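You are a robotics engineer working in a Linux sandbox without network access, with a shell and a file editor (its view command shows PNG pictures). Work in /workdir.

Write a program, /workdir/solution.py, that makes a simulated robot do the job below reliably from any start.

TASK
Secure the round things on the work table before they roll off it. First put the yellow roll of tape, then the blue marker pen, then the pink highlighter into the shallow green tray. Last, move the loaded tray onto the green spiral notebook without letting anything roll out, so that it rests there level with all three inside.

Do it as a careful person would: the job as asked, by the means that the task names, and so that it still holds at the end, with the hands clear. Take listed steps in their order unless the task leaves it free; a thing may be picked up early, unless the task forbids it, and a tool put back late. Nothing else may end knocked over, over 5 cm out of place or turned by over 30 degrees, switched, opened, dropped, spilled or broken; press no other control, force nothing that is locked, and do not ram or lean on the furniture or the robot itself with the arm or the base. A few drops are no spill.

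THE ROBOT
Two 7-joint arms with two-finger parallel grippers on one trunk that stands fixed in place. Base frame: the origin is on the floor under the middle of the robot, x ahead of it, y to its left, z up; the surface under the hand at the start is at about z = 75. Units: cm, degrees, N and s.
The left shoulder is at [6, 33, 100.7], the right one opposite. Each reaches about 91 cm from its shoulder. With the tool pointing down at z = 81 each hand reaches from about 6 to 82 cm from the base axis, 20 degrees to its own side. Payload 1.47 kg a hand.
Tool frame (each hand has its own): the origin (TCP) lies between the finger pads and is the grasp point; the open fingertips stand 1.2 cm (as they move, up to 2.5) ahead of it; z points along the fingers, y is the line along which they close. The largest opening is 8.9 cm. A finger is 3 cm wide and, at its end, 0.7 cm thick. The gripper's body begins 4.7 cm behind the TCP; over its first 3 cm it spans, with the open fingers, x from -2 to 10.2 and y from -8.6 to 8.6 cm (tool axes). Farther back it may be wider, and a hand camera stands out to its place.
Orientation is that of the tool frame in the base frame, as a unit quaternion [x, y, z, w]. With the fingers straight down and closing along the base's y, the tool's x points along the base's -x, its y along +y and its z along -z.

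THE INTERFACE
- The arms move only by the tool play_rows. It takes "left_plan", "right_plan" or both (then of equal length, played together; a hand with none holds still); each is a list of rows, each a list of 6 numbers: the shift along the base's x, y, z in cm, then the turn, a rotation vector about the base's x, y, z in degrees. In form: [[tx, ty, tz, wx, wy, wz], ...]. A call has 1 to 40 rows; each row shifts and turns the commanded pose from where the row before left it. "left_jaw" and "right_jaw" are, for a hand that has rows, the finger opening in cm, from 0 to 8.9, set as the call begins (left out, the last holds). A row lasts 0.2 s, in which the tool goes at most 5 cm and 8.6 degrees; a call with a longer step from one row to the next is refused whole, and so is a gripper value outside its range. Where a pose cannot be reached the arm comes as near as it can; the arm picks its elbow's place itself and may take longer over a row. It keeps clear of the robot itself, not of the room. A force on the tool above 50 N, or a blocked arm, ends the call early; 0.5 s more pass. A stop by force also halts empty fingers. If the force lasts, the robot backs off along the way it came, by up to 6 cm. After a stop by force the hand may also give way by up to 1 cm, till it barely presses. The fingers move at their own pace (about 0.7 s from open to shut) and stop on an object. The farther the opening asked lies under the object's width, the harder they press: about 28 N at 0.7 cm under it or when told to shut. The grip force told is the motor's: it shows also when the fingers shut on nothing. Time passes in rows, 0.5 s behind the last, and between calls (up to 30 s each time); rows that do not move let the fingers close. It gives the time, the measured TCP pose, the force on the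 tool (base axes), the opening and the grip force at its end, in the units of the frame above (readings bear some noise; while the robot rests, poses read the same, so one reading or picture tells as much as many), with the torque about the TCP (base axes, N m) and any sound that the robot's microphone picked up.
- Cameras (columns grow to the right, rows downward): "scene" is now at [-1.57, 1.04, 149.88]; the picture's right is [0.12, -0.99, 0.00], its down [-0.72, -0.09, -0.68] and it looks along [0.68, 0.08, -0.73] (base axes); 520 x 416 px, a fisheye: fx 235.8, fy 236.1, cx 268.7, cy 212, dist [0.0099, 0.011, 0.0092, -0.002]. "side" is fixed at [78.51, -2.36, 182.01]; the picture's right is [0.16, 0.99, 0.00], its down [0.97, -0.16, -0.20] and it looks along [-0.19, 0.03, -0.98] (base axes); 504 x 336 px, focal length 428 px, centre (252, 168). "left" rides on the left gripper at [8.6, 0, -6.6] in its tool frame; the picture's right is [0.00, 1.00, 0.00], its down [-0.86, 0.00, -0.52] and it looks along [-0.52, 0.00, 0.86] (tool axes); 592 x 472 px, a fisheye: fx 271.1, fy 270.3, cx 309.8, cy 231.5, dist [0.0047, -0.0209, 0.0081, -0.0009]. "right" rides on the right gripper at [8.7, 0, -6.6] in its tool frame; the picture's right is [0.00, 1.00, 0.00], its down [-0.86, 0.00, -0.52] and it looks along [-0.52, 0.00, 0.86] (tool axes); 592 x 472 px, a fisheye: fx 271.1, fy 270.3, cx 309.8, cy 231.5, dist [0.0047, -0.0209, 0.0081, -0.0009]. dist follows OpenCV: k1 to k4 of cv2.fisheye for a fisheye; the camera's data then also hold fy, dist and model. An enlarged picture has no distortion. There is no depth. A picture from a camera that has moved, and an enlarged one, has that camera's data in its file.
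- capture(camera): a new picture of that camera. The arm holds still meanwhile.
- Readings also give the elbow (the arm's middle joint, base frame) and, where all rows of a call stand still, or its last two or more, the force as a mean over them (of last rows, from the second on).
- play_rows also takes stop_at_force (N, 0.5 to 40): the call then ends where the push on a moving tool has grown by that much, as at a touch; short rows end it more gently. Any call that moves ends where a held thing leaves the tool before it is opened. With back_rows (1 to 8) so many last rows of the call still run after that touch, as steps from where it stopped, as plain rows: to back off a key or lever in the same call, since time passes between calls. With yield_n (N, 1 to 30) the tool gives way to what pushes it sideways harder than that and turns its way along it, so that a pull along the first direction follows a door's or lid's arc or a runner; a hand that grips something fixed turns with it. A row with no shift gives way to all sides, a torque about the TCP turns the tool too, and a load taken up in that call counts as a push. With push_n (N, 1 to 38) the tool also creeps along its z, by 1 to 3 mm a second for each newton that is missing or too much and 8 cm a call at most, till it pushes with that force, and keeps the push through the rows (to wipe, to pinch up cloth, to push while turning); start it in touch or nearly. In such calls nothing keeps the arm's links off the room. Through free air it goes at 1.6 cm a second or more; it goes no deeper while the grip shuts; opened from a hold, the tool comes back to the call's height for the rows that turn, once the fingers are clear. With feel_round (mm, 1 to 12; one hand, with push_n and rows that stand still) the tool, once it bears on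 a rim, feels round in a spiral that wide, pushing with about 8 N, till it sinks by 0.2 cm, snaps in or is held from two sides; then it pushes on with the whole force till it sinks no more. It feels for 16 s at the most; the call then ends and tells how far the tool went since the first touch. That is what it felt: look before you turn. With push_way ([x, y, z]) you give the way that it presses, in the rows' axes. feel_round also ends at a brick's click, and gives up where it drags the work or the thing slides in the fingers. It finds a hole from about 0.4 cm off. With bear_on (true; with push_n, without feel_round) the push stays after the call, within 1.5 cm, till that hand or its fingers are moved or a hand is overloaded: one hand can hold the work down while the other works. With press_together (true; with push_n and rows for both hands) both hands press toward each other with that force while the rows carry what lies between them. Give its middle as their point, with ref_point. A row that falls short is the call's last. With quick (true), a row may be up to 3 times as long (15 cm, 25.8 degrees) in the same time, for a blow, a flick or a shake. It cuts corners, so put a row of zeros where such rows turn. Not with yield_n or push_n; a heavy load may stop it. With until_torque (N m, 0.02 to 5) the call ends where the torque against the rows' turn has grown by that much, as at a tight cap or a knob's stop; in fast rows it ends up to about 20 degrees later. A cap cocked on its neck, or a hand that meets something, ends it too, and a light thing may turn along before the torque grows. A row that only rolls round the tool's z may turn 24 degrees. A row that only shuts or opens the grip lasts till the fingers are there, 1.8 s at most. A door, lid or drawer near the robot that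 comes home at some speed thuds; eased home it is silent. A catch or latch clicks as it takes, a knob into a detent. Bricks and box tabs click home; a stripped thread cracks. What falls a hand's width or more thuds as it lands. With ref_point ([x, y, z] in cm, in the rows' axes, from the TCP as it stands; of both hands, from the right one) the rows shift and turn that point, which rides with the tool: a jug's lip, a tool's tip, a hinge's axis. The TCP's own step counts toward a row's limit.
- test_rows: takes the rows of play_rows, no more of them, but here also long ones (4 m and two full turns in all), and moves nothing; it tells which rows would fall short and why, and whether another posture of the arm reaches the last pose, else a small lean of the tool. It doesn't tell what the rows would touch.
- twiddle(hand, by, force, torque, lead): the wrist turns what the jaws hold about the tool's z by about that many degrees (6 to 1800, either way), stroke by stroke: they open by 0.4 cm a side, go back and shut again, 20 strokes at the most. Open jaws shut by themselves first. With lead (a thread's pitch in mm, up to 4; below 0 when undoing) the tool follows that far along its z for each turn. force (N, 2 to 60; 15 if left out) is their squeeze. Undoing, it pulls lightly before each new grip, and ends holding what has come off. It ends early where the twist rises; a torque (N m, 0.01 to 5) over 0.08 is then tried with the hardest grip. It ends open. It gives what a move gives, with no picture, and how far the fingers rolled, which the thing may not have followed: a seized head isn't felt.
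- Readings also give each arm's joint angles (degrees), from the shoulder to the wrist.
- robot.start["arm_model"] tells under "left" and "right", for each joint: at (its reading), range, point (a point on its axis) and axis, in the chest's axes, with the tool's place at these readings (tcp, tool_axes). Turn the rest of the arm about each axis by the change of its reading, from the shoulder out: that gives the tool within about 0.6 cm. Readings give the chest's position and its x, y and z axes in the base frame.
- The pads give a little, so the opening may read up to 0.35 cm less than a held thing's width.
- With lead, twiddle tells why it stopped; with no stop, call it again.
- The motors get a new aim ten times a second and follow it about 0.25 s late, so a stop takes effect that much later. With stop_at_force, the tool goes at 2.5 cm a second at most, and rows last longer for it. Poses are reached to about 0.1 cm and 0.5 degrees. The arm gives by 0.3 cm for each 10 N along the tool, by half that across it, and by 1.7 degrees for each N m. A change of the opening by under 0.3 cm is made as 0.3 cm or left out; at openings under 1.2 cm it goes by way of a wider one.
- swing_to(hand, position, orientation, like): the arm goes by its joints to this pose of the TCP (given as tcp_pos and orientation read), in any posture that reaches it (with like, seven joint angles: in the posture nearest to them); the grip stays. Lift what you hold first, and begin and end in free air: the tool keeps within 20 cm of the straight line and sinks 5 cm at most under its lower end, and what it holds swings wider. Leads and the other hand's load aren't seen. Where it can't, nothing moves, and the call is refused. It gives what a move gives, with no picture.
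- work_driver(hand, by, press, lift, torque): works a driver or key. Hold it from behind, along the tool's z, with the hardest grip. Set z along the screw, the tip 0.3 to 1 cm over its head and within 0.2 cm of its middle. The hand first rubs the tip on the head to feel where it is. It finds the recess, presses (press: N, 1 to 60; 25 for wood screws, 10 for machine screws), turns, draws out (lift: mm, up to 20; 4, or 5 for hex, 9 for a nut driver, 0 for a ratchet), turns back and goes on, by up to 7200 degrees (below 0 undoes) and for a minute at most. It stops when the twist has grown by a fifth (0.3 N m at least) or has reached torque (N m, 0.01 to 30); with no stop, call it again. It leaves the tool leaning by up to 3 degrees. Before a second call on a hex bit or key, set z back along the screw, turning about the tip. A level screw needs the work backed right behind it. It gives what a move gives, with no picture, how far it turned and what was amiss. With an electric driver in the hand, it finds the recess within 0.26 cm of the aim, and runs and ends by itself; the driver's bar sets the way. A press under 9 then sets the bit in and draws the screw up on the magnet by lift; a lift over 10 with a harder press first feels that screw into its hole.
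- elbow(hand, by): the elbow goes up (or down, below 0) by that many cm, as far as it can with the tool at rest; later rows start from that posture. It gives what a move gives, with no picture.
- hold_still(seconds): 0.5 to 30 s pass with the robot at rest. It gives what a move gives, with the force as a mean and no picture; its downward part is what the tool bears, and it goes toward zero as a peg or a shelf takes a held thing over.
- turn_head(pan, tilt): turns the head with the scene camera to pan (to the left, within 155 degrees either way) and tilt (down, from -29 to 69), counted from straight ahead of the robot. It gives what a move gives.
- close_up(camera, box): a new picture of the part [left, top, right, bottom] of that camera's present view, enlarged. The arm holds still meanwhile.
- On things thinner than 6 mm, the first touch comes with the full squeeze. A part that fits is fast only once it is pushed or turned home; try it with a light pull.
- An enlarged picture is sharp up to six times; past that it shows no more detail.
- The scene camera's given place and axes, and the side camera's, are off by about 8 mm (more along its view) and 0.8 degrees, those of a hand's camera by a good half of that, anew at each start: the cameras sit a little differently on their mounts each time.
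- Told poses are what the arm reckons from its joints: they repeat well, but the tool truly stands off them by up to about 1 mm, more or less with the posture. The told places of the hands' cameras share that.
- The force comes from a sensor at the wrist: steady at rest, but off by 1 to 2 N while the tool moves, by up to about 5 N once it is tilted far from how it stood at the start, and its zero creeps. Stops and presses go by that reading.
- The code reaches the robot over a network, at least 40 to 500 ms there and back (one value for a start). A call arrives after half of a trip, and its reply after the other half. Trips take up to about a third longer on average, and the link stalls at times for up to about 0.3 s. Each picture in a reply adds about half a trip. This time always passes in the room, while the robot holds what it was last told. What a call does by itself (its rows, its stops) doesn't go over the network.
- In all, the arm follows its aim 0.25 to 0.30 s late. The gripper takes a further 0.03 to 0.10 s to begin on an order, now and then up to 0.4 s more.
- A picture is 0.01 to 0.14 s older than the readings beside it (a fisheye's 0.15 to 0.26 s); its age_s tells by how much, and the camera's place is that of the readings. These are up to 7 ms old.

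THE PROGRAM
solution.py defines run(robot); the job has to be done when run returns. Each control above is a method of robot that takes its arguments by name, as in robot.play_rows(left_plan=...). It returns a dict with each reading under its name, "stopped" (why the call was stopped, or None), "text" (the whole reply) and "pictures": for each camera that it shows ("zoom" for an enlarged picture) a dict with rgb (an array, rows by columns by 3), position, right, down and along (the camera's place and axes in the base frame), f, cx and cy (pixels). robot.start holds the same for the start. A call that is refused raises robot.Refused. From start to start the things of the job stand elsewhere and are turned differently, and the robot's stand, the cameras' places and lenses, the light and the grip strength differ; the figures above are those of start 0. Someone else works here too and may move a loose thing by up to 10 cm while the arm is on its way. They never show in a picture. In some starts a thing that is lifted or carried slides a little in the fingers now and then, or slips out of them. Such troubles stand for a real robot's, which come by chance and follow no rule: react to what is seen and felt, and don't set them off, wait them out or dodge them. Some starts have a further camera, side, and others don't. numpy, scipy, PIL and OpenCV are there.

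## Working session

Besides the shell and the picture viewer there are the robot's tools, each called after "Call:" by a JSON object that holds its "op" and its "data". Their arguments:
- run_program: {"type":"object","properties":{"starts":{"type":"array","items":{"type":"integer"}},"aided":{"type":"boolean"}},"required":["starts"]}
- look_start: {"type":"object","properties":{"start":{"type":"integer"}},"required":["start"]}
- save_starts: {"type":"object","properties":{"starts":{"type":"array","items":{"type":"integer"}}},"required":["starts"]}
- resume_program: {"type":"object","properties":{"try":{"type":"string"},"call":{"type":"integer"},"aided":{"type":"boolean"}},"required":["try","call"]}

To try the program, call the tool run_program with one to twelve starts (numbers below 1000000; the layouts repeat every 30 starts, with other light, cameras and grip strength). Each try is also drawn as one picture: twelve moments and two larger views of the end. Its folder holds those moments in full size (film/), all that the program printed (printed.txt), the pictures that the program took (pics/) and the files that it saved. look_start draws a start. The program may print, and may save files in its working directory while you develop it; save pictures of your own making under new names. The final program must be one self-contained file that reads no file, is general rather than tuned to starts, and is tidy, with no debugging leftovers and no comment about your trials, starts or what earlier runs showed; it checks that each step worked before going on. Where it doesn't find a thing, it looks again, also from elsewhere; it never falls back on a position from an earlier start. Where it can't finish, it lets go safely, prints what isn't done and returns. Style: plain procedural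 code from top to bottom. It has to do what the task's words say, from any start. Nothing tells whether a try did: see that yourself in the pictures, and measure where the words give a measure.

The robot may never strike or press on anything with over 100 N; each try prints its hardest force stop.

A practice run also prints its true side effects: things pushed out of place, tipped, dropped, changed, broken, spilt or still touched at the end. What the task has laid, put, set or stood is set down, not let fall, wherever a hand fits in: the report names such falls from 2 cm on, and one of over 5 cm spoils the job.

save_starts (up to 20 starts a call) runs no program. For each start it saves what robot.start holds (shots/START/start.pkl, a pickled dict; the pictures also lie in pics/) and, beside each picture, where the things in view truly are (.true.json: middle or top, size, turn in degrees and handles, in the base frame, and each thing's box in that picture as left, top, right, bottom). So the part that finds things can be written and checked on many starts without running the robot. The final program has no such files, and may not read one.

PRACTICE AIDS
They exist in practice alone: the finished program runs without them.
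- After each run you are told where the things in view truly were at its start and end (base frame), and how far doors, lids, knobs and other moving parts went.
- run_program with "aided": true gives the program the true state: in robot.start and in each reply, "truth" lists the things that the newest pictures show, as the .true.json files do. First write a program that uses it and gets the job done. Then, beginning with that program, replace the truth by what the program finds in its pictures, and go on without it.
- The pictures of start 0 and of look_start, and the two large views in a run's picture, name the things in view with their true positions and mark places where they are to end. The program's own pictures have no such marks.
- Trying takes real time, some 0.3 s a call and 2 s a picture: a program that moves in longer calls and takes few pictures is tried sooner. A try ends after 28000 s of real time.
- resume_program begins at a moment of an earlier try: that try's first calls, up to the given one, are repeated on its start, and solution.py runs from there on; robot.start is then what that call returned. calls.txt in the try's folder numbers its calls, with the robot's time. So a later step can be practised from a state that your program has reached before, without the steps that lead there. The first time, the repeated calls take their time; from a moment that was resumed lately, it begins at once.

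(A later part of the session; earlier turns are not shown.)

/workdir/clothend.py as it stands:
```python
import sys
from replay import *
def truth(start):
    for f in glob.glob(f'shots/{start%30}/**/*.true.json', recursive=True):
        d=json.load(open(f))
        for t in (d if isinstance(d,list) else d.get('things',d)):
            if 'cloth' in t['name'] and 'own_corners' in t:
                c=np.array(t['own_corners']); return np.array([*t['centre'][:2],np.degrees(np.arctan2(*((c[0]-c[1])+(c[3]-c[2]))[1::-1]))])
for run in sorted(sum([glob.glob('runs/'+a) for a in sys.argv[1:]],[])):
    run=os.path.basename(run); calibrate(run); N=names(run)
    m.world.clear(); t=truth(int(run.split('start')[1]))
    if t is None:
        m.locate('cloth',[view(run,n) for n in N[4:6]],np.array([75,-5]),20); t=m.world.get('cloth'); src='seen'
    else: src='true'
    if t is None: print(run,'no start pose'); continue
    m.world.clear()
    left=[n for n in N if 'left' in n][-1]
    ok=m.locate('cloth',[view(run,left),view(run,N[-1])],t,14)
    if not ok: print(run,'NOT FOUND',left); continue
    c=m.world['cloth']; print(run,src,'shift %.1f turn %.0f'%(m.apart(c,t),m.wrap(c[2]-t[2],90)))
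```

Call:
{"op": "run_program", "data": {"starts": [240,242,245,248,249,250,252,254,256,258,262,267]}}

```text
start 240: the program ran to its end; ended at 271 s after 138 calls; force stops 0; side effects: none; picture: runs/038_start240/film.png
truly, at the start (base frame, cm): insulating tape middle [58.9, 20.7, 75.9], turned -136.0 degrees; small tray top [66.0, -8.2, 75.5], turned -155.0 degrees; marker pen middle [64.7, 36.1, 75.9], turned -4.0 degrees; highlighter middle [58.9, -28.0, 75.8], turned 27.0 degrees; small tray middle [66.0, -8.2, 76.3], turned -155.0 degrees; notebook middle [76.3, -36.3, 75.6], turned 15.0 degrees; blue phone middle [75.0, 15.0, 75.4], turned 4.0 degrees; table phone plug middle [77.5, 28.5, 75.3], turned -87.0 degrees; white charger middle [78.0, 37.8, 76.3], turned -95.0 degrees; table wide usb plug middle [82.5, 37.4, 76.4], turned -95.0 degrees; screen cloth middle [76.7, -8.8, 75.1], its own corners [[82.2, 0.7, 75.1], [68.6, -3.3, 75.0], [71.5, -17.4, 75.1], [85.4, -13.5, 75.1]], 100% lying open; gadget drawer middle [58.7, -10.5, 62.3], slid to 0.0 (shut 0.0, open 32.8); empty cable box middle [87.8, 4.8, 76.3], turned -176.0 degrees; power bank middle [76.8, 50.3, 76.5], turned -100.0 degrees
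truly, at the end (base frame, cm): insulating tape middle [75.3, -41.7, 77.6], turned -106.0 degrees; small tray top [76.6, -36.3, 76.7], turned -75.0 degrees; marker pen middle [81.9, -34.7, 77.5], turned 104.0 degrees; highlighter middle [79.3, -32.1, 77.5], turned 103.0 degrees; small tray middle [76.6, -36.3, 77.5], turned -75.0 degrees; notebook middle [76.3, -36.3, 75.6], turned 15.0 degrees; power bank middle [76.8, 50.3, 76.5], turned -100.0 degrees; white charger middle [78.0, 37.8, 76.3], turned -95.0 degrees
truly, parts that move: gadget drawer slides from 0 (shut) to 328 (open) mm: 0 at the start, 0 to 0 on the way, 0 at the end; lamp head turns from -20 (shut) to 50 (open) degrees: -0.4 at the start, -0.4 to -0.4 on the way, -0.4 at the end; lamp button slides from 0 (shut) to 2 (open) mm: -0 at the start, -0 to -0 on the way, -0 at the end; blue phone power key slides from 0 (shut) to 1 (open) mm: -0 at the start, -0 to -0 on the way, -0 at the end; stationery drawer slides from 0 (shut) to 328 (open) mm: 0 at the start, 0 to 0 on the way, 0 at the end; power bank button slides from 0 (shut) to 1 (open) mm: -0 at the start, -0 to -0 on the way, -0 at the end
Done: the tray rests on the notebook with the tape, the marker and the highlighter in it.

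start 242: the program ran to its end; ended at 256 s after 136 calls; force stops 0; side effects: none; picture: runs/038_start242/film.png
truly, at the start (base frame, cm): insulating tape middle [48.6, 39.9, 75.9], turned 61.0 degrees; small tray top [64.7, 4.0, 75.5], turned -166.0 degrees; marker pen middle [68.4, 42.0, 75.9], turned 99.0 degrees; highlighter middle [43.8, 12.9, 75.8], turned 122.0 degrees; small tray middle [64.7, 4.0, 76.3], turned -166.0 degrees; notebook middle [51.3, -17.9, 75.6], turned 94.0 degrees; screen cloth middle [76.7, 1.2, 75.1], its own corners [[82.2, 10.7, 75.1], [68.6, 6.7, 75.0], [71.5, -7.4, 75.1], [85.4, -3.5, 75.1]], 100% lying open; gadget drawer middle [58.7, -0.5, 62.3], slid to 0.0 (shut 0.0, open 32.8); lamp head middle [95.5, 3.4, 100.7], turned to -0.4 degrees (shut -20.0, open 50.0); blue phone middle [75.0, 25.0, 75.4], turned 4.0 degrees; empty cable box middle [87.8, 14.8, 76.3], turned -176.0 degrees; table phone plug middle [77.5, 38.5, 75.3], turned -87.0 degrees
truly, at the end (base frame, cm): insulating tape middle [45.5, -16.5, 77.6], turned 50.0 degrees; small tray top [51.1, -17.5, 76.7], turned -175.0 degrees; marker pen middle [51.5, -20.8, 77.6], turned -165.0 degrees; highlighter middle [54.5, -15.3, 77.5], turned -145.0 degrees; small tray middle [51.1, -17.5, 77.5], turned -175.0 degrees; notebook middle [51.3, -17.9, 75.6], turned 94.0 degrees; power bank button middle [74.1, 60.8, 78.0], slid to -0.0 (shut 0.0, open 0.1); white charger middle [78.0, 47.8, 76.3], turned -95.0 degrees; table phone plug middle [77.5, 38.5, 75.3], turned -87.0 degrees
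truly, parts that move: gadget drawer slides from 0 (shut) to 328 (open) mm: 0 at the start, 0 to 0 on the way, 0 at the end; lamp head turns from -20 (shut) to 50 (open) degrees: -0.4 at the start, -0.4 to -0.4 on the way, -0.4 at the end; lamp button slides from 0 (shut) to 2 (open) mm: -0 at the start, -0 to -0 on the way, -0 at the end; power bank button slides from 0 (shut) to 1 (open) mm: -0 at the start, -0 to -0 on the way, -0 at the end; stationery drawer slides from 0 (shut) to 328 (open) mm: 0 at the start, 0 to 0 on the way, 0 at the end; blue phone power key slides from 0 (shut) to 1 (open) mm: -0 at the start, -0 to -0 on the way, -0 at the end; fan button slides from 0 (shut) to 2 (open) mm: -0 at the start, -0 to -0 on the way, -0 at the end
Done: the tray rests on the notebook with the tape, the marker and the highlighter in it.

start 245: the program ran to its end; ended at 282 s after 140 calls; force stops 0; side effects: none; picture: runs/038_start245/film.png
truly, at the start (base frame, cm): insulating tape middle [71.1, 21.1, 75.9], turned 77.0 degrees; small tray top [70.7, -11.5, 75.5], turned 162.0 degrees; marker pen middle [52.3, 5.3, 75.9], turned 146.0 degrees; highlighter middle [55.3, -30.7, 75.8], turned 9.0 degrees; small tray middle [70.7, -11.5, 76.3], turned 162.0 degrees; notebook middle [88.4, -37.5, 75.6], turned -151.0 degrees; sponge middle [79.0, 71.0, 76.6]; stationery drawer middle [63.8, 60.4, 62.3], slid to 0.0 (shut 0.0, open 32.8); power bank middle [81.8, 50.3, 76.5], turned -100.0 degrees
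truly, at the end (base frame, cm): insulating tape middle [87.1, -32.1, 77.6], turned 15.0 degrees; small tray top [88.3, -37.8, 76.7], turned 119.0 degrees; marker pen middle [84.9, -40.0, 77.7], turned 129.0 degrees; highlighter middle [91.0, -40.1, 77.5], turned -31.0 degrees; small tray middle [88.3, -37.8, 77.5], turned 119.0 degrees; notebook middle [88.4, -37.5, 75.6], turned -151.0 degrees
truly, parts that move: stationery drawer slides from 0 (shut) to 328 (open) mm: 0 at the start, 0 to 0 on the way, 0 at the end; gadget drawer slides from 0 (shut) to 328 (open) mm: 0 at the start, 0 to 0 on the way, 0 at the end; lamp head turns from -20 (shut) to 50 (open) degrees: -0.4 at the start, -0.4 to -0.4 on the way, -0.4 at the end; lamp button slides from 0 (shut) to 2 (open) mm: -0 at the start, -0 to -0 on the way, -0 at the end; blue phone power key slides from 0 (shut) to 1 (open) mm: -0 at the start, -0 to -0 on the way, -0 at the end; power bank button slides from 0 (shut) to 1 (open) mm: -0 at the start, -0 to -0 on the way, -0 at the end
Done: the tray rests on the notebook with the tape, the marker and the highlighter in it.

start 248: the program ran to its end; ended at 307 s after 156 calls; force stops 0; side effects: none; picture: runs/038_start248/film.png
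truly, at the start (base frame, cm): insulating tape middle [67.0, 19.6, 75.9], turned -85.0 degrees; small tray top [66.9, -2.3, 75.5], turned 16.0 degrees; marker pen middle [68.5, 32.2, 75.9], turned 1.0 degrees; highlighter middle [43.8, -15.0, 75.8], turned 45.0 degrees; small tray middle [66.9, -2.3, 76.3], turned 16.0 degrees; notebook middle [56.8, -34.8, 75.6], turned 15.0 degrees; blue phone middle [75.0, 20.0, 75.4], turned 4.0 degrees
truly, at the end (base frame, cm): insulating tape middle [56.9, -29.3, 77.6], turned -154.0 degrees; small tray top [57.0, -35.2, 76.7], turned -75.0 degrees; marker pen middle [52.3, -36.9, 77.5], turned -68.0 degrees; highlighter middle [58.2, -38.7, 77.5], turned -51.0 degrees; small tray middle [57.0, -35.2, 77.5], turned -75.0 degrees; notebook middle [56.8, -34.8, 75.6], turned 15.0 degrees; power bank middle [76.8, 55.3, 76.5], turned -100.0 degrees; white charger middle [78.0, 42.8, 76.3], turned -95.0 degrees
truly, parts that move: gadget drawer slides from 0 (shut) to 328 (open) mm: 0 at the start, 0 to 0 on the way, 0 at the end; lamp head turns from -20 (shut) to 50 (open) degrees: -0.4 at the start, -0.4 to -0.4 on the way, -0.4 at the end; lamp button slides from 0 (shut) to 2 (open) mm: -0 at the start, -0 to -0 on the way, -0 at the end; power bank button slides from 0 (shut) to 1 (open) mm: -0 at the start, -0 to -0 on the way, -0 at the end; blue phone power key slides from 0 (shut) to 1 (open) mm: -0 at the start, -0 to -0 on the way, -0 at the end; stationery drawer slides from 0 (shut) to 328 (open) mm: 0 at the start, 0 to 0 on the way, 0 at the end
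Looking again: the tape has moved.
Done: the tray rests on the notebook with the tape, the marker and the highlighter in it.

start 249: the program ran to its end; ended at 340 s after 161 calls; force stops 0; side effects: none; picture: runs/038_start249/film.png
truly, at the start (base frame, cm): insulating tape middle [67.2, 22.5, 75.9], turned -41.0 degrees; small tray top [70.2, -7.4, 75.5], turned 167.0 degrees; marker pen middle [68.4, 38.2, 75.9], turned -97.0 degrees; highlighter middle [50.9, 8.0, 75.8], turned -84.0 degrees; small tray middle [70.2, -7.4, 76.3], turned 167.0 degrees; notebook middle [64.2, -36.9, 75.6], turned -85.0 degrees
truly, at the end (base frame, cm): insulating tape middle [58.6, -36.1, 77.6], turned -26.0 degrees; small tray top [64.4, -37.4, 76.7], turned -176.0 degrees; marker pen middle [64.9, -40.0, 77.6], turned -163.0 degrees; highlighter middle [67.8, -35.0, 77.5], turned -146.0 degrees; small tray middle [64.4, -37.4, 77.5], turned -176.0 degrees; notebook middle [64.2, -36.9, 75.6], turned -85.0 degrees
truly, parts that move: power bank button slides from 0 (shut) to 1 (open) mm: -0 at the start, -0 to -0 on the way, -0 at the end; gadget drawer slides from 0 (shut) to 328 (open) mm: 0 at the start, 0 to 0 on the way, 0 at the end; lamp head turns from -20 (shut) to 50 (open) degrees: -0.4 at the start, -0.4 to -0.4 on the way, -0.4 at the end; lamp button slides from 0 (shut) to 2 (open) mm: -0 at the start, -0 to -0 on the way, -0 at the end; blue phone power key slides from 0 (shut) to 1 (open) mm: -0 at the start, -0 to -0 on the way, -0 at the end; stationery drawer slides from 0 (shut) to 328 (open) mm: 0 at the start, 0 to 0 on the way, 0 at the end
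Looking again: the highlighter slipped out of the fingers.
Done: the tray rests on the notebook with the tape, the marker and the highlighter in it.

start 250: the program ran to its end; ended at 217 s after 102 calls; force stops 0; side effects: none; picture: runs/038_start250/film.png
truly, at the start (base frame, cm): insulating tape middle [39.5, 28.1, 75.9], turned 113.0 degrees; small tray top [42.3, 7.4, 75.4], turned 177.0 degrees; marker pen middle [45.5, 19.5, 75.9], turned -11.0 degrees; highlighter middle [44.4, -24.4, 75.8], turned 161.0 degrees; small tray middle [42.3, 7.4, 76.2], turned 177.0 degrees; notebook middle [73.8, -45.3, 75.6], turned -172.0 degrees; blue phone middle [65.0, 10.0, 75.4], turned 4.0 degrees; table phone plug middle [67.5, 23.5, 75.3], turned -87.0 degrees; screen cloth middle [66.7, -13.8, 75.1], its own corners [[72.2, -4.3, 75.1], [58.2, -8.3, 75.1], [61.5, -22.4, 75.1], [75.4, -18.5, 75.1]], 100% lying open; white charger middle [68.0, 32.8, 76.3], turned -95.0 degrees; gadget drawer middle [48.7, -15.5, 62.3], slid to 0.0 (shut 0.0, open 32.8); table wide usb plug middle [72.5, 32.4, 76.4], turned -95.0 degrees
truly, at the end (base frame, cm): insulating tape middle [74.6, -40.1, 77.6], turned 46.0 degrees; small tray top [73.5, -45.7, 76.7], turned 98.0 degrees; marker pen middle [70.3, -46.4, 77.6], turned -71.0 degrees; highlighter middle [76.2, -49.1, 77.5], turned 128.0 degrees; small tray middle [73.5, -45.7, 77.5], turned 98.0 degrees; notebook middle [73.8, -45.3, 75.6], turned -172.0 degrees; power bank middle [66.8, 45.3, 76.5], turned -100.0 degrees; white charger middle [68.0, 32.8, 76.3], turned -95.0 degrees; sponge middle [64.0, 66.0, 76.6]; table wide usb plug middle [72.5, 32.4, 76.4], turned -95.0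 degrees; fan rotor middle [87.0, 50.0, 90.0], turned to 0.0 degrees (shut 0.0, open 360.0); table phone plug middle [67.5, 23.5, 75.3], turned -87.0 degrees
truly, parts that move: gadget drawer slides from 0 (shut) to 328 (open) mm: 0 at the start, 0 to 0 on the way, 0 at the end; table socket switch turns from -5 (shut) to 5 (open) degrees: 5 at the start, 5 to 5 on the way, 5 at the end; lamp head turns from -20 (shut) to 50 (open) degrees: -0.4 at the start, -0.4 to -0.4 on the way, -0.4 at the end; blue phone power key slides from 0 (shut) to 1 (open) mm: -0 at the start, -0 to -0 on the way, -0 at the end; power bank button slides from 0 (shut) to 1 (open) mm: -0 at the start, -0 to -0 on the way, -0 at the end; stationery drawer slides from 0 (shut) to 328 (open) mm: 0 at the start, 0 to 0 on the way, 0 at the end; lamp button slides from 0 (shut) to 2 (open) mm: -0 at the start, -0 to -0 on the way, -0 at the end; fan rotor turns from 0 (shut) to 360 (open) degrees: 0 at the start, 0 to 0 on the way, 0 at the end
Done: the tray rests on the notebook with the tape, the marker and the highlighter in it.

start 252: the program ran to its end; ended at 270 s after 139 calls; force stops 0; side effects: none; picture: runs/038_start252/film.png
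truly, at the start (base frame, cm): insulating tape middle [57.1, 20.7, 75.9], turned 87.0 degrees; small tray top [69.9, 0.0, 75.5], turned 74.0 degrees; marker pen middle [56.3, 33.1, 75.9], turned 177.0 degrees; highlighter middle [49.3, -28.5, 75.8], turned -139.0 degrees; small tray middle [69.9, 0.0, 76.3], turned 74.0 degrees; notebook middle [81.2, -27.0, 75.6], turned -6.0 degrees
truly, at the end (base frame, cm): insulating tape middle [79.7, -22.6, 77.6], turned 96.0 degrees; small tray top [81.6, -27.5, 76.7], turned 84.0 degrees; marker pen middle [85.7, -28.0, 77.6], turned -109.0 degrees; highlighter middle [80.9, -30.8, 77.5], turned -126.0 degrees; small tray middle [81.6, -27.5, 77.5], turned 84.0 degrees; notebook middle [81.2, -27.0, 75.6], turned -6.0 degrees
truly, parts that move: gadget drawer slides from 0 (shut) to 328 (open) mm: 0 at the start, 0 to 0 on the way, 0 at the end; lamp head turns from -20 (shut) to 50 (open) degrees: -0.4 at the start, -0.4 to -0.4 on the way, -0.4 at the end; lamp button slides from 0 (shut) to 2 (open) mm: -0 at the start, -0 to -0 on the way, -0 at the end; blue phone power key slides from 0 (shut) to 1 (open) mm: -0 at the start, -0 to -0 on the way, -0 at the end; power bank button slides from 0 (shut) to 1 (open) mm: -0 at the start, -0 to -0 on the way, -0 at the end; stationery drawer slides from 0 (shut) to 328 (open) mm: 0 at the start, 0 to 0 on the way, 0 at the end
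Done: the tray rests on the notebook with the tape, the marker and the highlighter in it.

start 254: the program ran to its end; ended at 269 s after 140 calls; force stops 0; side effects: none; picture: runs/038_start254/film.png
truly, at the start (base frame, cm): insulating tape middle [49.7, 12.3, 75.9], turned -100.0 degrees; small tray top [72.0, 3.8, 75.5], turned -92.0 degrees; marker pen middle [48.8, 35.1, 75.9], turned -141.0 degrees; highlighter middle [49.3, -7.2, 75.8], turned -165.0 degrees; small tray middle [72.0, 3.8, 76.3], turned -92.0 degrees; notebook middle [68.0, -27.1, 75.6], turned -90.0 degrees; blue phone middle [80.0, 25.0, 75.4], turned 4.0 degrees; gadget drawer middle [63.7, -0.5, 62.3], slid to 0.0 (shut 0.0, open 32.8); table phone plug middle [82.5, 38.5, 75.3], turned -87.0 degrees; screen cloth middle [81.7, 1.2, 75.1], its own corners [[87.2, 10.7, 75.1], [73.6, 6.7, 75.0], [76.5, -7.4, 75.1], [90.4, -3.5, 75.1]], 100% lying open
truly, at the end (base frame, cm): insulating tape middle [72.6, -25.3, 77.6], turned -160.0 degrees; small tray top [67.9, -27.5, 76.7], turned 179.0 degrees; marker pen middle [67.1, -33.3, 77.7], turned 178.0 degrees; highlighter middle [64.1, -29.0, 77.5], turned 154.0 degrees; small tray middle [67.9, -27.5, 77.5], turned 179.0 degrees; notebook middle [68.0, -27.1, 75.6], turned -90.0 degrees
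truly, parts that move: gadget drawer slides from 0 (shut) to 328 (open) mm: 0 at the start, 0 to 0 on the way, 0 at the end; lamp head turns from -20 (shut) to 50 (open) degrees: -0.4 at the start, -0.4 to -0.4 on the way, -0.4 at the end; lamp button slides from 0 (shut) to 2 (open) mm: -0 at the start, -0 to -0 on the way, -0 at the end; blue phone power key slides from 0 (shut) to 1 (open) mm: -0 at the start, -0 to -0 on the way, -0 at the end; power bank button slides from 0 (shut) to 1 (open) mm: -0 at the start, -0 to -0 on the way, -0 at the end; stationery drawer slides from 0 (shut) to 328 (open) mm: 0 at the start, 0 to 0 on the way, 0 at the end
Done: the tray rests on the notebook with the tape, the marker and the highlighter in it.

start 256: the program ran to its end; ended at 276 s after 137 calls; force stops 0; side effects: none; picture: runs/038_start256/film.png
truly, at the start (base frame, cm): insulating tape middle [38.8, 10.6, 75.9], turned 20.0 degrees; small tray top [63.7, -1.5, 75.5], turned -117.0 degrees; marker pen middle [53.2, 36.0, 75.9], turned 50.0 degrees; highlighter middle [46.2, -13.9, 75.8], turned 101.0 degrees; small tray middle [63.7, -1.5, 76.3], turned -117.0 degrees; notebook middle [64.7, -24.6, 75.6], turned -99.0 degrees; blue phone middle [70.0, 25.0, 75.4], turned 4.0 degrees; screen cloth middle [71.7, 1.2, 75.1], its own corners [[77.1, 10.7, 75.1], [63.6, 6.8, 75.0], [66.5, -7.4, 75.0], [80.4, -3.4, 75.1]], 100% lying open
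truly, at the end (base frame, cm): insulating tape middle [70.0, -27.4, 77.6], turned -109.0 degrees; small tray top [64.8, -25.0, 76.7], turned 171.0 degrees; marker pen middle [63.9, -30.4, 77.5], turned -10.0 degrees; highlighter middle [62.2, -23.3, 77.5], turned 134.0 degrees; small tray middle [64.8, -25.0, 77.5], turned 171.0 degrees; notebook middle [64.7, -24.6, 75.6], turned -99.0 degrees; white charger middle [73.0, 47.8, 76.3], turned -95.0 degrees; table phone plug middle [72.5, 38.5, 75.3], turned -87.0 degrees; power bank middle [71.8, 60.3, 76.5], turned -100.0 degrees; table wide usb plug middle [77.5, 47.4, 76.4], turned -95.0 degrees; blue phone middle [70.0, 25.0, 75.4], turned 4.0 degrees
truly, parts that move: lamp head turns from -20 (shut) to 50 (open) degrees: -0.4 at the start, -0.4 to -0.4 on the way, -0.4 at the end; gadget drawer slides from 0 (shut) to 328 (open) mm: 0 at the start, 0 to 0 on the way, 0 at the end; lamp button slides from 0 (shut) to 2 (open) mm: -0 at the start, -0 to -0 on the way, -0 at the end; blue phone power key slides from 0 (shut) to 1 (open) mm: -0 at the start, -0 to -0 on the way, -0 at the end; power bank button slides from 0 (shut) to 1 (open) mm: -0 at the start, -0 to -0 on the way, -0 at the end; stationery drawer slides from 0 (shut) to 328 (open) mm: 0 at the start, 0 to 0 on the way, 0 at the end
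Done: the tray rests on the notebook with the tape, the marker and the highlighter in it.

start 258: the program ran to its end; ended at 272 s after 137 calls; force stops 0; side effects: none; picture: runs/038_start258/film.png
truly, at the start (base frame, cm): insulating tape middle [41.7, 33.6, 75.9], turned 69.0 degrees; small tray top [57.0, -1.0, 75.5], turned -158.0 degrees; marker pen middle [58.4, 42.2, 75.9], turned 147.0 degrees; highlighter middle [47.2, 18.9, 75.8], turned -10.0 degrees; small tray middle [57.0, -1.0, 76.3], turned -158.0 degrees; notebook middle [60.5, -26.0, 75.6], turned -134.0 degrees; screen cloth middle [71.7, -3.8, 75.1], its own corners [[77.2, 5.7, 75.1], [63.6, 1.8, 75.0], [66.5, -12.4, 75.1], [80.4, -8.4, 75.1]], 100% lying open; gadget drawer middle [53.7, -5.4, 62.3], slid to 0.0 (shut 0.0, open 32.8); blue phone middle [70.0, 20.0, 75.4], turned 4.0 degrees; table phone plug middle [72.5, 33.6, 75.3], turned -87.0 degrees; white charger middle [73.0, 42.8, 76.3], turned -95.0 degrees; table wide usb plug middle [77.5, 42.4, 76.4], turned -95.0 degrees
truly, at the end (base frame, cm): insulating tape middle [58.5, -21.2, 77.6], turned -49.0 degrees; small tray top [60.3, -26.3, 76.7], turned 136.0 degrees; marker pen middle [58.1, -28.7, 77.6], turned 147.0 degrees; highlighter middle [63.7, -27.3, 77.5], turned -13.0 degrees; small tray middle [60.3, -26.3, 77.5], turned 136.0 degrees; notebook middle [60.5, -26.0, 75.6], turned -134.0 degrees; power bank button middle [69.1, 55.8, 78.0], slid to -0.0 (shut 0.0, open 0.1); white charger middle [73.0, 42.8, 76.3], turned -95.0 degrees; power bank middle [71.7, 55.3, 76.5], turned -100.0 degrees; table phone plug middle [72.5, 33.6, 75.3], turned -87.0 degrees; table wide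 usb plug middle [77.5, 42.4, 76.4], turned -95.0 degrees
truly, parts that move: gadget drawer slides from 0 (shut) to 328 (open) mm: 0 at the start, 0 to 0 on the way, 0 at the end; lamp head turns from -20 (shut) to 50 (open) degrees: -0.4 at the start, -0.4 to -0.4 on the way, -0.4 at the end; lamp button slides from 0 (shut) to 2 (open) mm: -0 at the start, -0 to -0 on the way, -0 at the end; blue phone power key slides from 0 (shut) to 1 (open) mm: -0 at the start, -0 to -0 on the way, -0 at the end; stationery drawer slides from 0 (shut) to 328 (open) mm: 0 at the start, 0 to 0 on the way, 0 at the end; power bank button slides from 0 (shut) to 1 (open) mm: -0 at the start, -0 to -0 on the way, -0 at the end; fan rotor turns from 0 (shut) to 360 (open) degrees: 0 at the start, 0 to 0 on the way, 0 at the end
Done: the tray rests on the notebook with the tape, the marker and the highlighter in it.

start 262: the program ran to its end; ended at 286 s after 136 calls; force stops 0; side effects: none; picture: runs/038_start262/film.png
truly, at the start (base frame, cm): insulating tape middle [44.0, 43.1, 75.9], turned -83.0 degrees; small tray top [66.8, -3.7, 75.5], turned 80.0 degrees; marker pen middle [50.6, 28.0, 75.9], turned -13.0 degrees; highlighter middle [43.8, 10.7, 75.8], turned 31.0 degrees; small tray middle [66.8, -3.7, 76.3], turned 80.0 degrees; notebook middle [57.5, -33.7, 75.6], turned 142.0 degrees; blue phone middle [75.0, 20.0, 75.4], turned 4.0 degrees; table phone plug middle [77.5, 33.5, 75.3], turned -87.0 degrees; white charger middle [78.0, 42.8, 76.3], turned -95.0 degrees; gadget drawer middle [58.7, -5.5, 62.3], slid to 0.0 (shut 0.0, open 32.8); screen cloth middle [76.7, -3.8, 75.1], its own corners [[82.2, 5.7, 75.1], [68.6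, 1.8, 75.0], [71.5, -12.4, 75.1], [85.4, -8.5, 75.1]], 100% lying open; table wide usb plug middle [82.5, 42.4, 76.4], turned -95.0 degrees; power bank middle [76.8, 55.3, 76.5], turned -100.0 degrees
truly, at the end (base frame, cm): insulating tape middle [58.4, -28.6, 77.6], turned -136.0 degrees; small tray top [57.5, -33.7, 76.7], turned 52.0 degrees; marker pen middle [60.1, -36.0, 77.6], turned -147.0 degrees; highlighter middle [54.0, -34.9, 77.5], turned 22.0 degrees; small tray middle [57.5, -33.7, 77.5], turned 52.0 degrees; notebook middle [57.5, -33.7, 75.6], turned 142.0 degrees; power bank middle [76.8, 55.3, 76.5], turned -100.0 degrees; white charger middle [78.0, 42.8, 76.3], turned -95.0 degrees
truly, parts that move: gadget drawer slides from 0 (shut) to 328 (open) mm: 0 at the start, 0 to 0 on the way, 0 at the end; lamp head turns from -20 (shut) to 50 (open) degrees: -0.4 at the start, -0.4 to -0.4 on the way, -0.4 at the end; lamp button slides from 0 (shut) to 2 (open) mm: -0 at the start, -0 to -0 on the way, -0 at the end; stationery drawer slides from 0 (shut) to 328 (open) mm: 0 at the start, 0 to 0 on the way, 0 at the end; blue phone power key slides from 0 (shut) to 1 (open) mm: -0 at the start, -0 to -0 on the way, -0 at the end; power bank button slides from 0 (shut) to 1 (open) mm: -0 at the start, -0 to -0 on the way, -0 at the end
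Done: the tray rests on the notebook with the tape, the marker and the highlighter in it.

start 267: the program ran to its end; ended at 307 s after 148 calls; force stops 0; side effects: none; picture: runs/038_start267/film.png
truly, at the start (base frame, cm): insulating tape middle [51.6, 35.6, 75.9], turned -41.0 degrees; small tray top [54.4, 13.1, 75.4], turned -88.0 degrees; marker pen middle [64.4, 38.1, 75.9], turned 44.0 degrees; highlighter middle [45.7, -24.1, 75.8], turned 163.0 degrees; small tray middle [54.4, 13.1, 76.2], turned -88.0 degrees; notebook middle [77.7, -30.8, 75.6], turned -170.0 degrees; blue phone middle [75.0, 20.0, 75.4], turned 4.0 degrees; table phone plug middle [77.5, 33.5, 75.3], turned -87.0 degrees
truly, at the end (base frame, cm): insulating tape middle [73.7, -26.4, 77.6], turned -33.0 degrees; small tray top [77.2, -30.5, 76.7], turned -80.0 degrees; marker pen middle [80.3, -30.0, 77.6], turned -90.0 degrees; highlighter middle [75.9, -33.0, 77.5], turned -109.0 degrees; small tray middle [77.2, -30.5, 77.5], turned -80.0 degrees; notebook middle [77.7, -30.8, 75.6], turned -170.0 degrees; power bank middle [76.8, 55.3, 76.5], turned -100.0 degrees; white charger middle [78.0, 42.8, 76.3], turned -95.0 degrees
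truly, parts that move: gadget drawer slides from 0 (shut) to 328 (open) mm: 0 at the start, 0 to 0 on the way, 0 at the end; blue phone power key slides from 0 (shut) to 1 (open) mm: -0 at the start, -0 to -0 on the way, -0 at the end; stationery drawer slides from 0 (shut) to 328 (open) mm: 0 at the start, 0 to 0 on the way, 0 at the end; power bank button slides from 0 (shut) to 1 (open) mm: -0 at the start, -0 to -0 on the way, -0 at the end; lamp button slides from 0 (shut) to 2 (open) mm: -0 at the start, -0 to -0 on the way, -0 at the end; lamp head turns from -20 (shut) to 50 (open) degrees: -0.4 at the start, -0.4 to -0.4 on the way, -0.4 at the end
Looking again: the highlighter slipped out of the fingers.
Looking again: the highlighter slipped out of the fingers.
Done: the tray rests on the notebook with the tape, the marker and the highlighter in it.
```

```bash
cd /workdir && python3 clothend.py '038_*' 2>&1 | tail -20; cmp main.py solution.py && echo same; ls runs/038_start267 runs/038_start267/film
```

```text
038_start240 NOT FOUND 161_left
038_start242 true shift 0.8 turn -1
038_start245 seen shift 0.6 turn 2
038_start248 true shift 0.6 turn 6
038_start249 true shift 0.5 turn 2
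038_start250 true shift 0.3 turn -2
038_start252 seen shift 0.8 turn -13
038_start254 seen shift 0.6 turn 4
038_start256 true shift 0.8 turn -7
038_start258 true shift 0.4 turn 6
038_start262 true shift 0.9 turn 3
038_start267 true shift 0.3 turn -2
same
runs/038_start267:
calls.txt
film
film.png
pics
printed.txt
solution.py

runs/038_start267/film:
00_0s.png
01_26s.png
02_47s.png
03_66s.png
04_86s.png
05_106s.png
06_136s.png
07_166s.png
08_197s.png
09_232s.png
10_273s.png
11_307s.png
```

View /workdir/runs/038_start267/film.png

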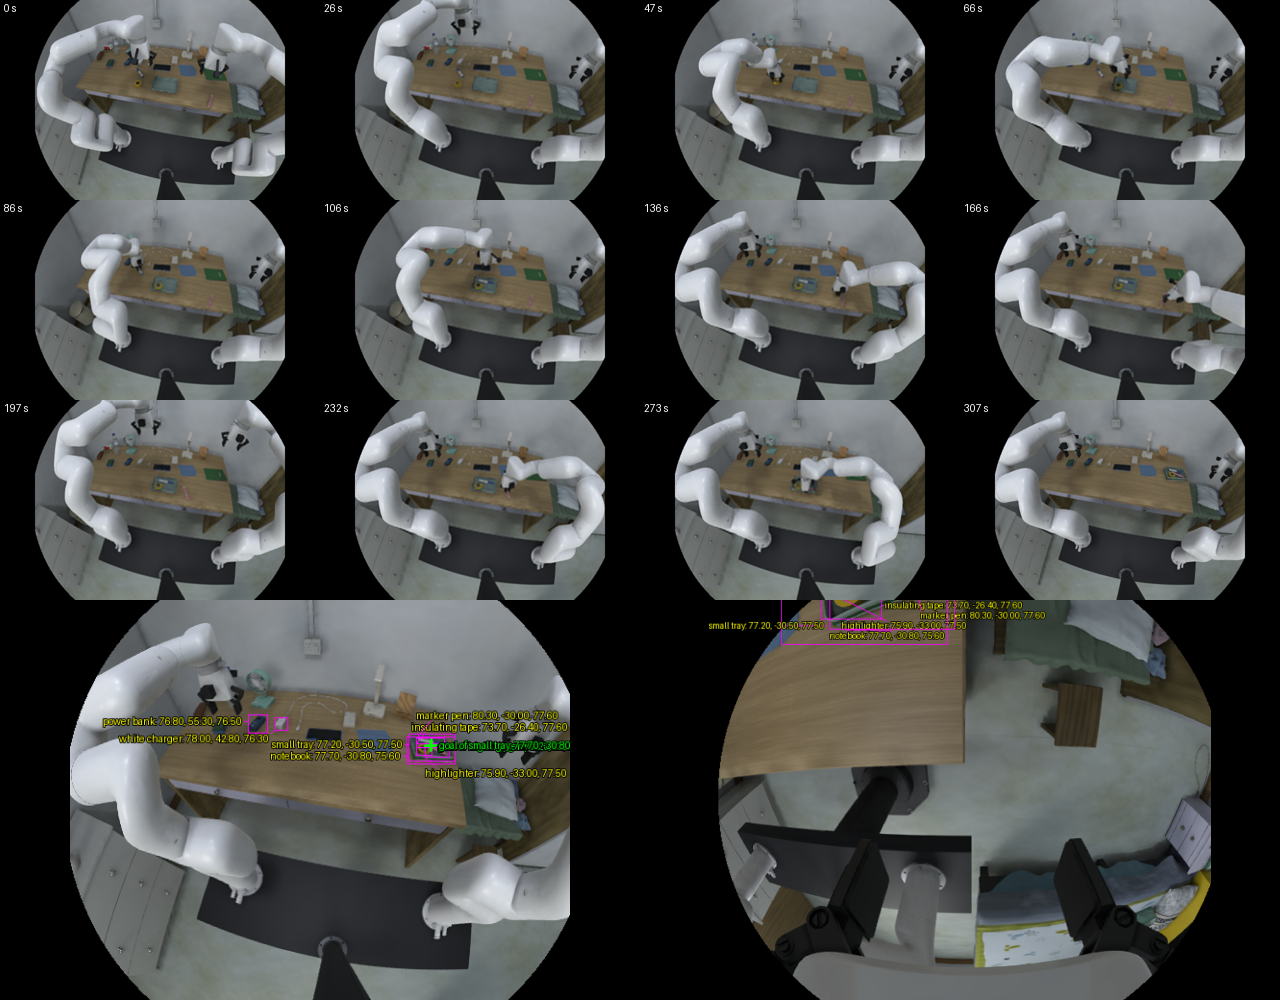

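View /workdir/runs/038_start249/film.png

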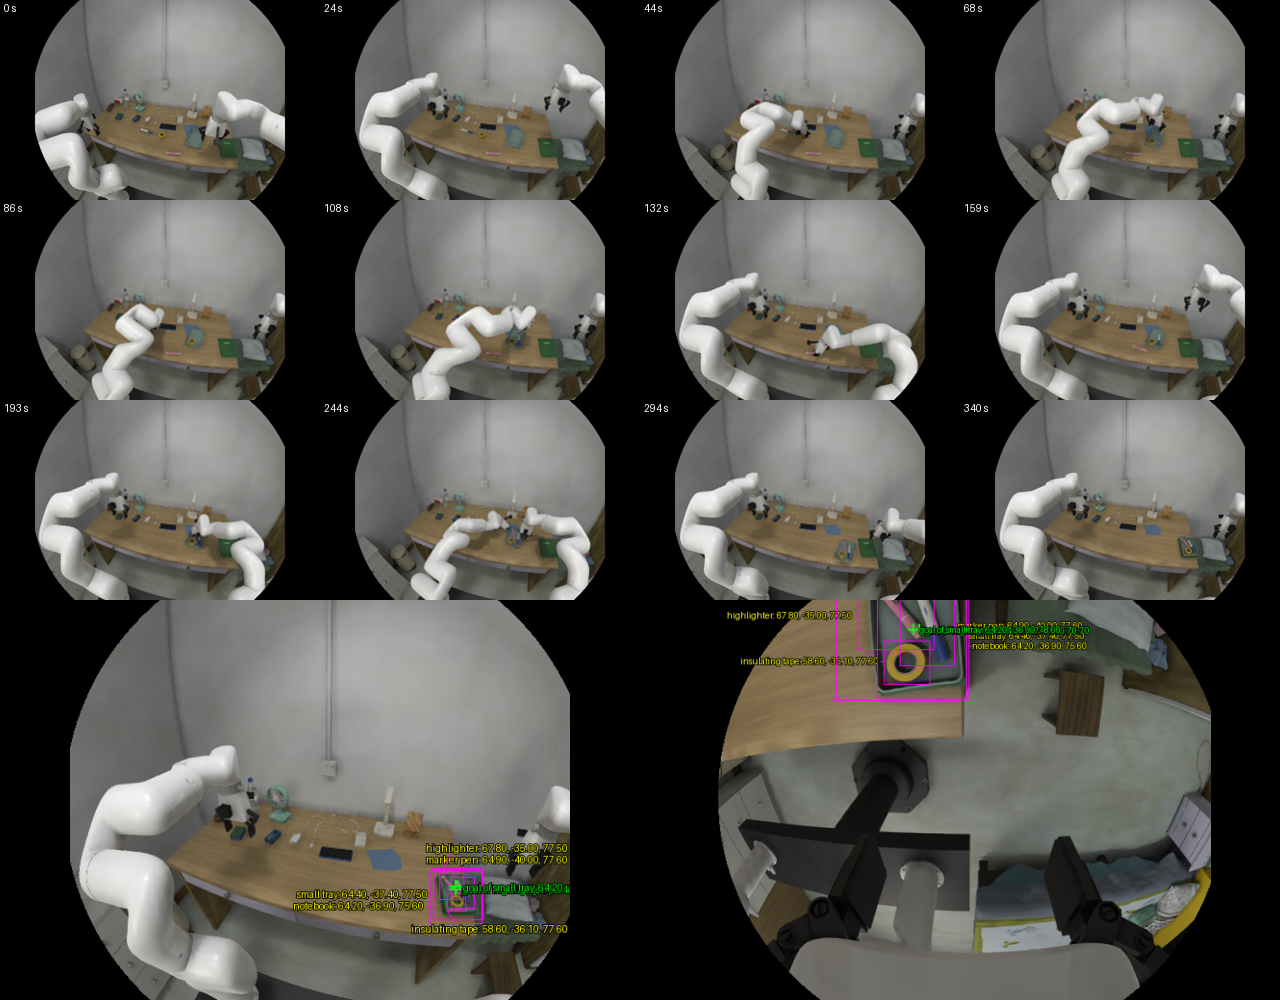

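View /workdir/runs/038_start240/film.png

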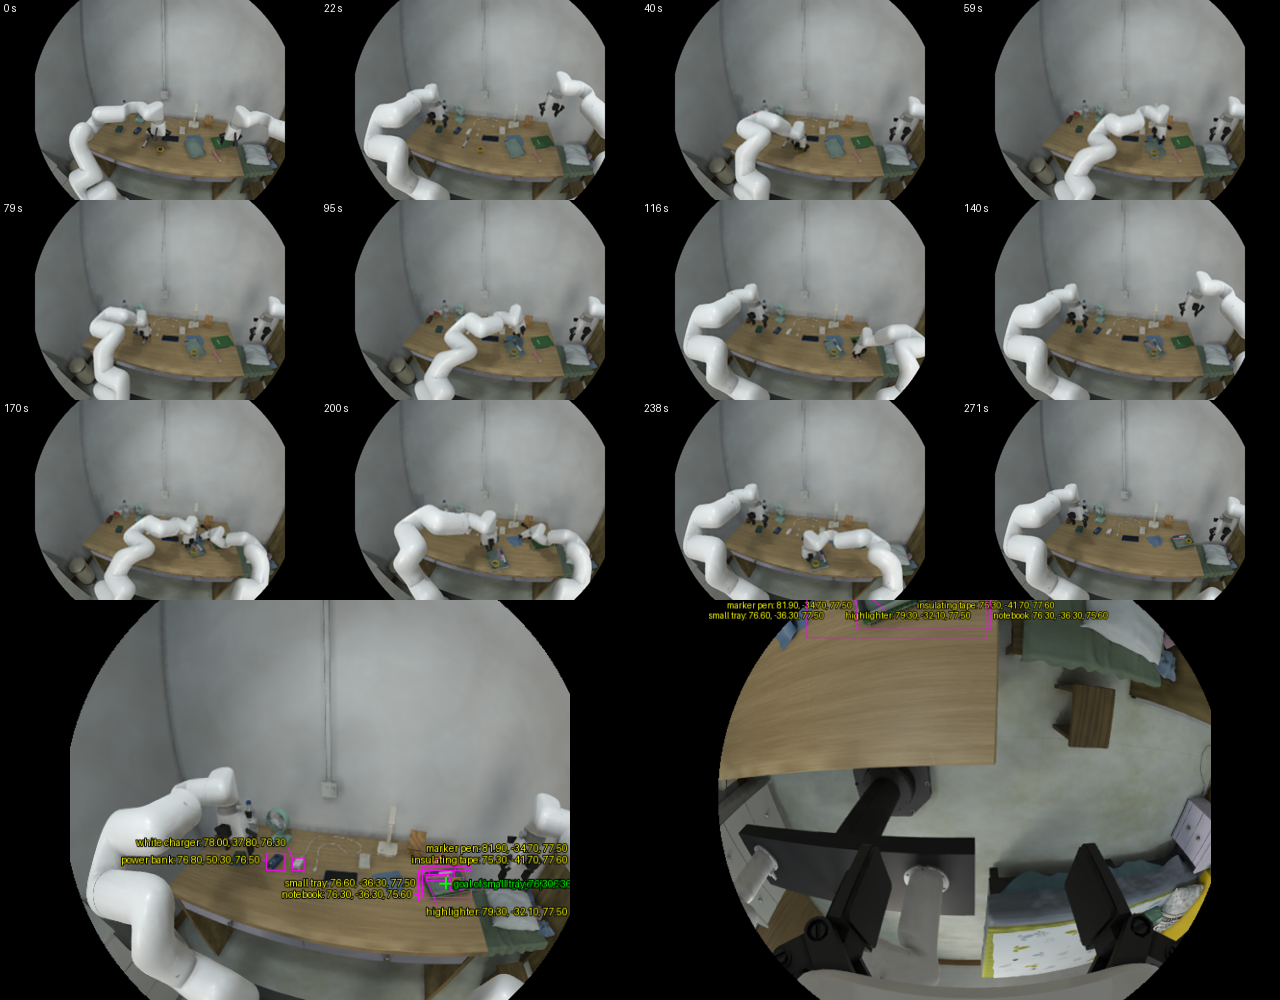

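```bash
cd /workdir && cat clothend.py; ls runs/038_start240/pics | tail -20; ls runs/038_start240/film
```

```text
import sys
from replay import *
def truth(start):
    for f in glob.glob(f'shots/{start%30}/**/*.true.json', recursive=True):
        d=json.load(open(f))
        for t in (d if isinstance(d,list) else d.get('things',d)):
            if 'cloth' in t['name'] and 'own_corners' in t:
                c=np.array(t['own_corners']); return np.array([*t['centre'][:2],np.degrees(np.arctan2(*((c[0]-c[1])+(c[3]-c[2]))[1::-1]))])
for run in sorted(sum([glob.glob('runs/'+a) for a in sys.argv[1:]],[])):
    run=os.path.basename(run); calibrate(run); N=names(run)
    m.world.clear(); t=truth(int(run.split('start')[1]))
    if t is None:
        m.locate('cloth',[view(run,n) for n in N[4:6]],np.array([75,-5]),20); t=m.world.get('cloth'); src='seen'
    else: src='true'
    if t is None: print(run,'no start pose'); continue
    m.world.clear()
    left=[n for n in N if 'left' in n][-1]
    ok=m.locate('cloth',[view(run,left),view(run,N[-1])],t,14)
    if not ok: print(run,'NOT FOUND',left); continue
    c=m.world['cloth']; print(run,src,'shift %.1f turn %.0f'%(m.apart(c,t),m.wrap(c[2]-t[2],90)))
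104_left.json
104_left.png
105_right.json
105_right.png
109_right.json
109_right.png
118_left.json
118_left.png
142_left.json
142_left.png
145_right.json
145_right.png
148_right.json
148_right.png
151_right.json
151_right.png
161_left.json
161_left.png
169_right.json
169_right.png
00_0s.png
01_22s.png
02_40s.png
03_59s.png
04_79s.png
05_95s.png
06_116s.png
07_140s.png
08_170s.png
09_200s.png
10_238s.png
11_271s.png
```

```bash
cd /workdir && python3 -c "
from PIL import Image
import glob
fs=['runs/038_start240/pics/%s.png'%n for n in ['118_left','142_left','161_left','169_right']]
ims=[Image.open(f).convert('RGB') for f in fs]
W,H=ims[0].size
o=Image.new('RGB',(W*2,H*2))
for i,im in enumerate(ims): o.paste(im,((i%2)*W,(i//2)*H))
o.save('v/c240.png')
"; sed -n 75,140p runs/038_start240/calls.txt | cut -c1-200
```

```text
75 129.9 s play_rows
76 131.5 s play_rows
77 133.3 s play_rows
78 134.9 s play_rows
79 136.8 s play_rows
80 136.9 s capture
81 140.4 s play_rows
82 142.7 s play_rows
83 142.8 s capture
84 142.9 s capture
85 149.9 s play_rows
86 152.4 s play_rows
87 152.5 s capture
88 156.1 s test_rows
89 159.0 s play_rows
90 164.0 s play_rows
91 165.8 s play_rows
92 165.8 s test_rows
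93 169.8 s play_rows
94 169.8 s capture
95 171.5 s play_rows
96 176.2 s play_rows
97 177.4 s play_rows
98 178.9 s play_rows
99 180.9 s play_rows
100 187.2 s play_rows
101 188.3 s hold_still
102 189.6 s play_rows
103 190.8 s play_rows
104 195.2 s play_rows
105 196.7 s play_rows
106 198.5 s play_rows
107 200.3 s play_rows
108 203.3 s play_rows
109 205.6 s play_rows
110 207.4 s play_rows
111 209.1 s play_rows
112 212.1 s play_rows
113 215.4 s play_rows
114 215.5 s capture
115 219.8 s play_rows
116 222.4 s play_rows
117 222.4 s capture
118 226.1 s play_rows
119 226.1 s capture
120 226.9 s test_rows
121 228.8 s play_rows
122 228.9 s capture
123 230.5 s play_rows
124 235.3 s play_rows
125 236.5 s play_rows
126 238.3 s play_rows
127 240.3 s play_rows
128 248.6 s play_rows
129 251.4 s play_rows
130 251.5 s capture
131 255.6 s play_rows
132 257.2 s play_rows
133 258.9 s play_rows
134 260.7 s play_rows
135 263.5 s play_rows
136 267.5 s play_rows
137 267.5 s capture
138 271.4 s play_rows
```

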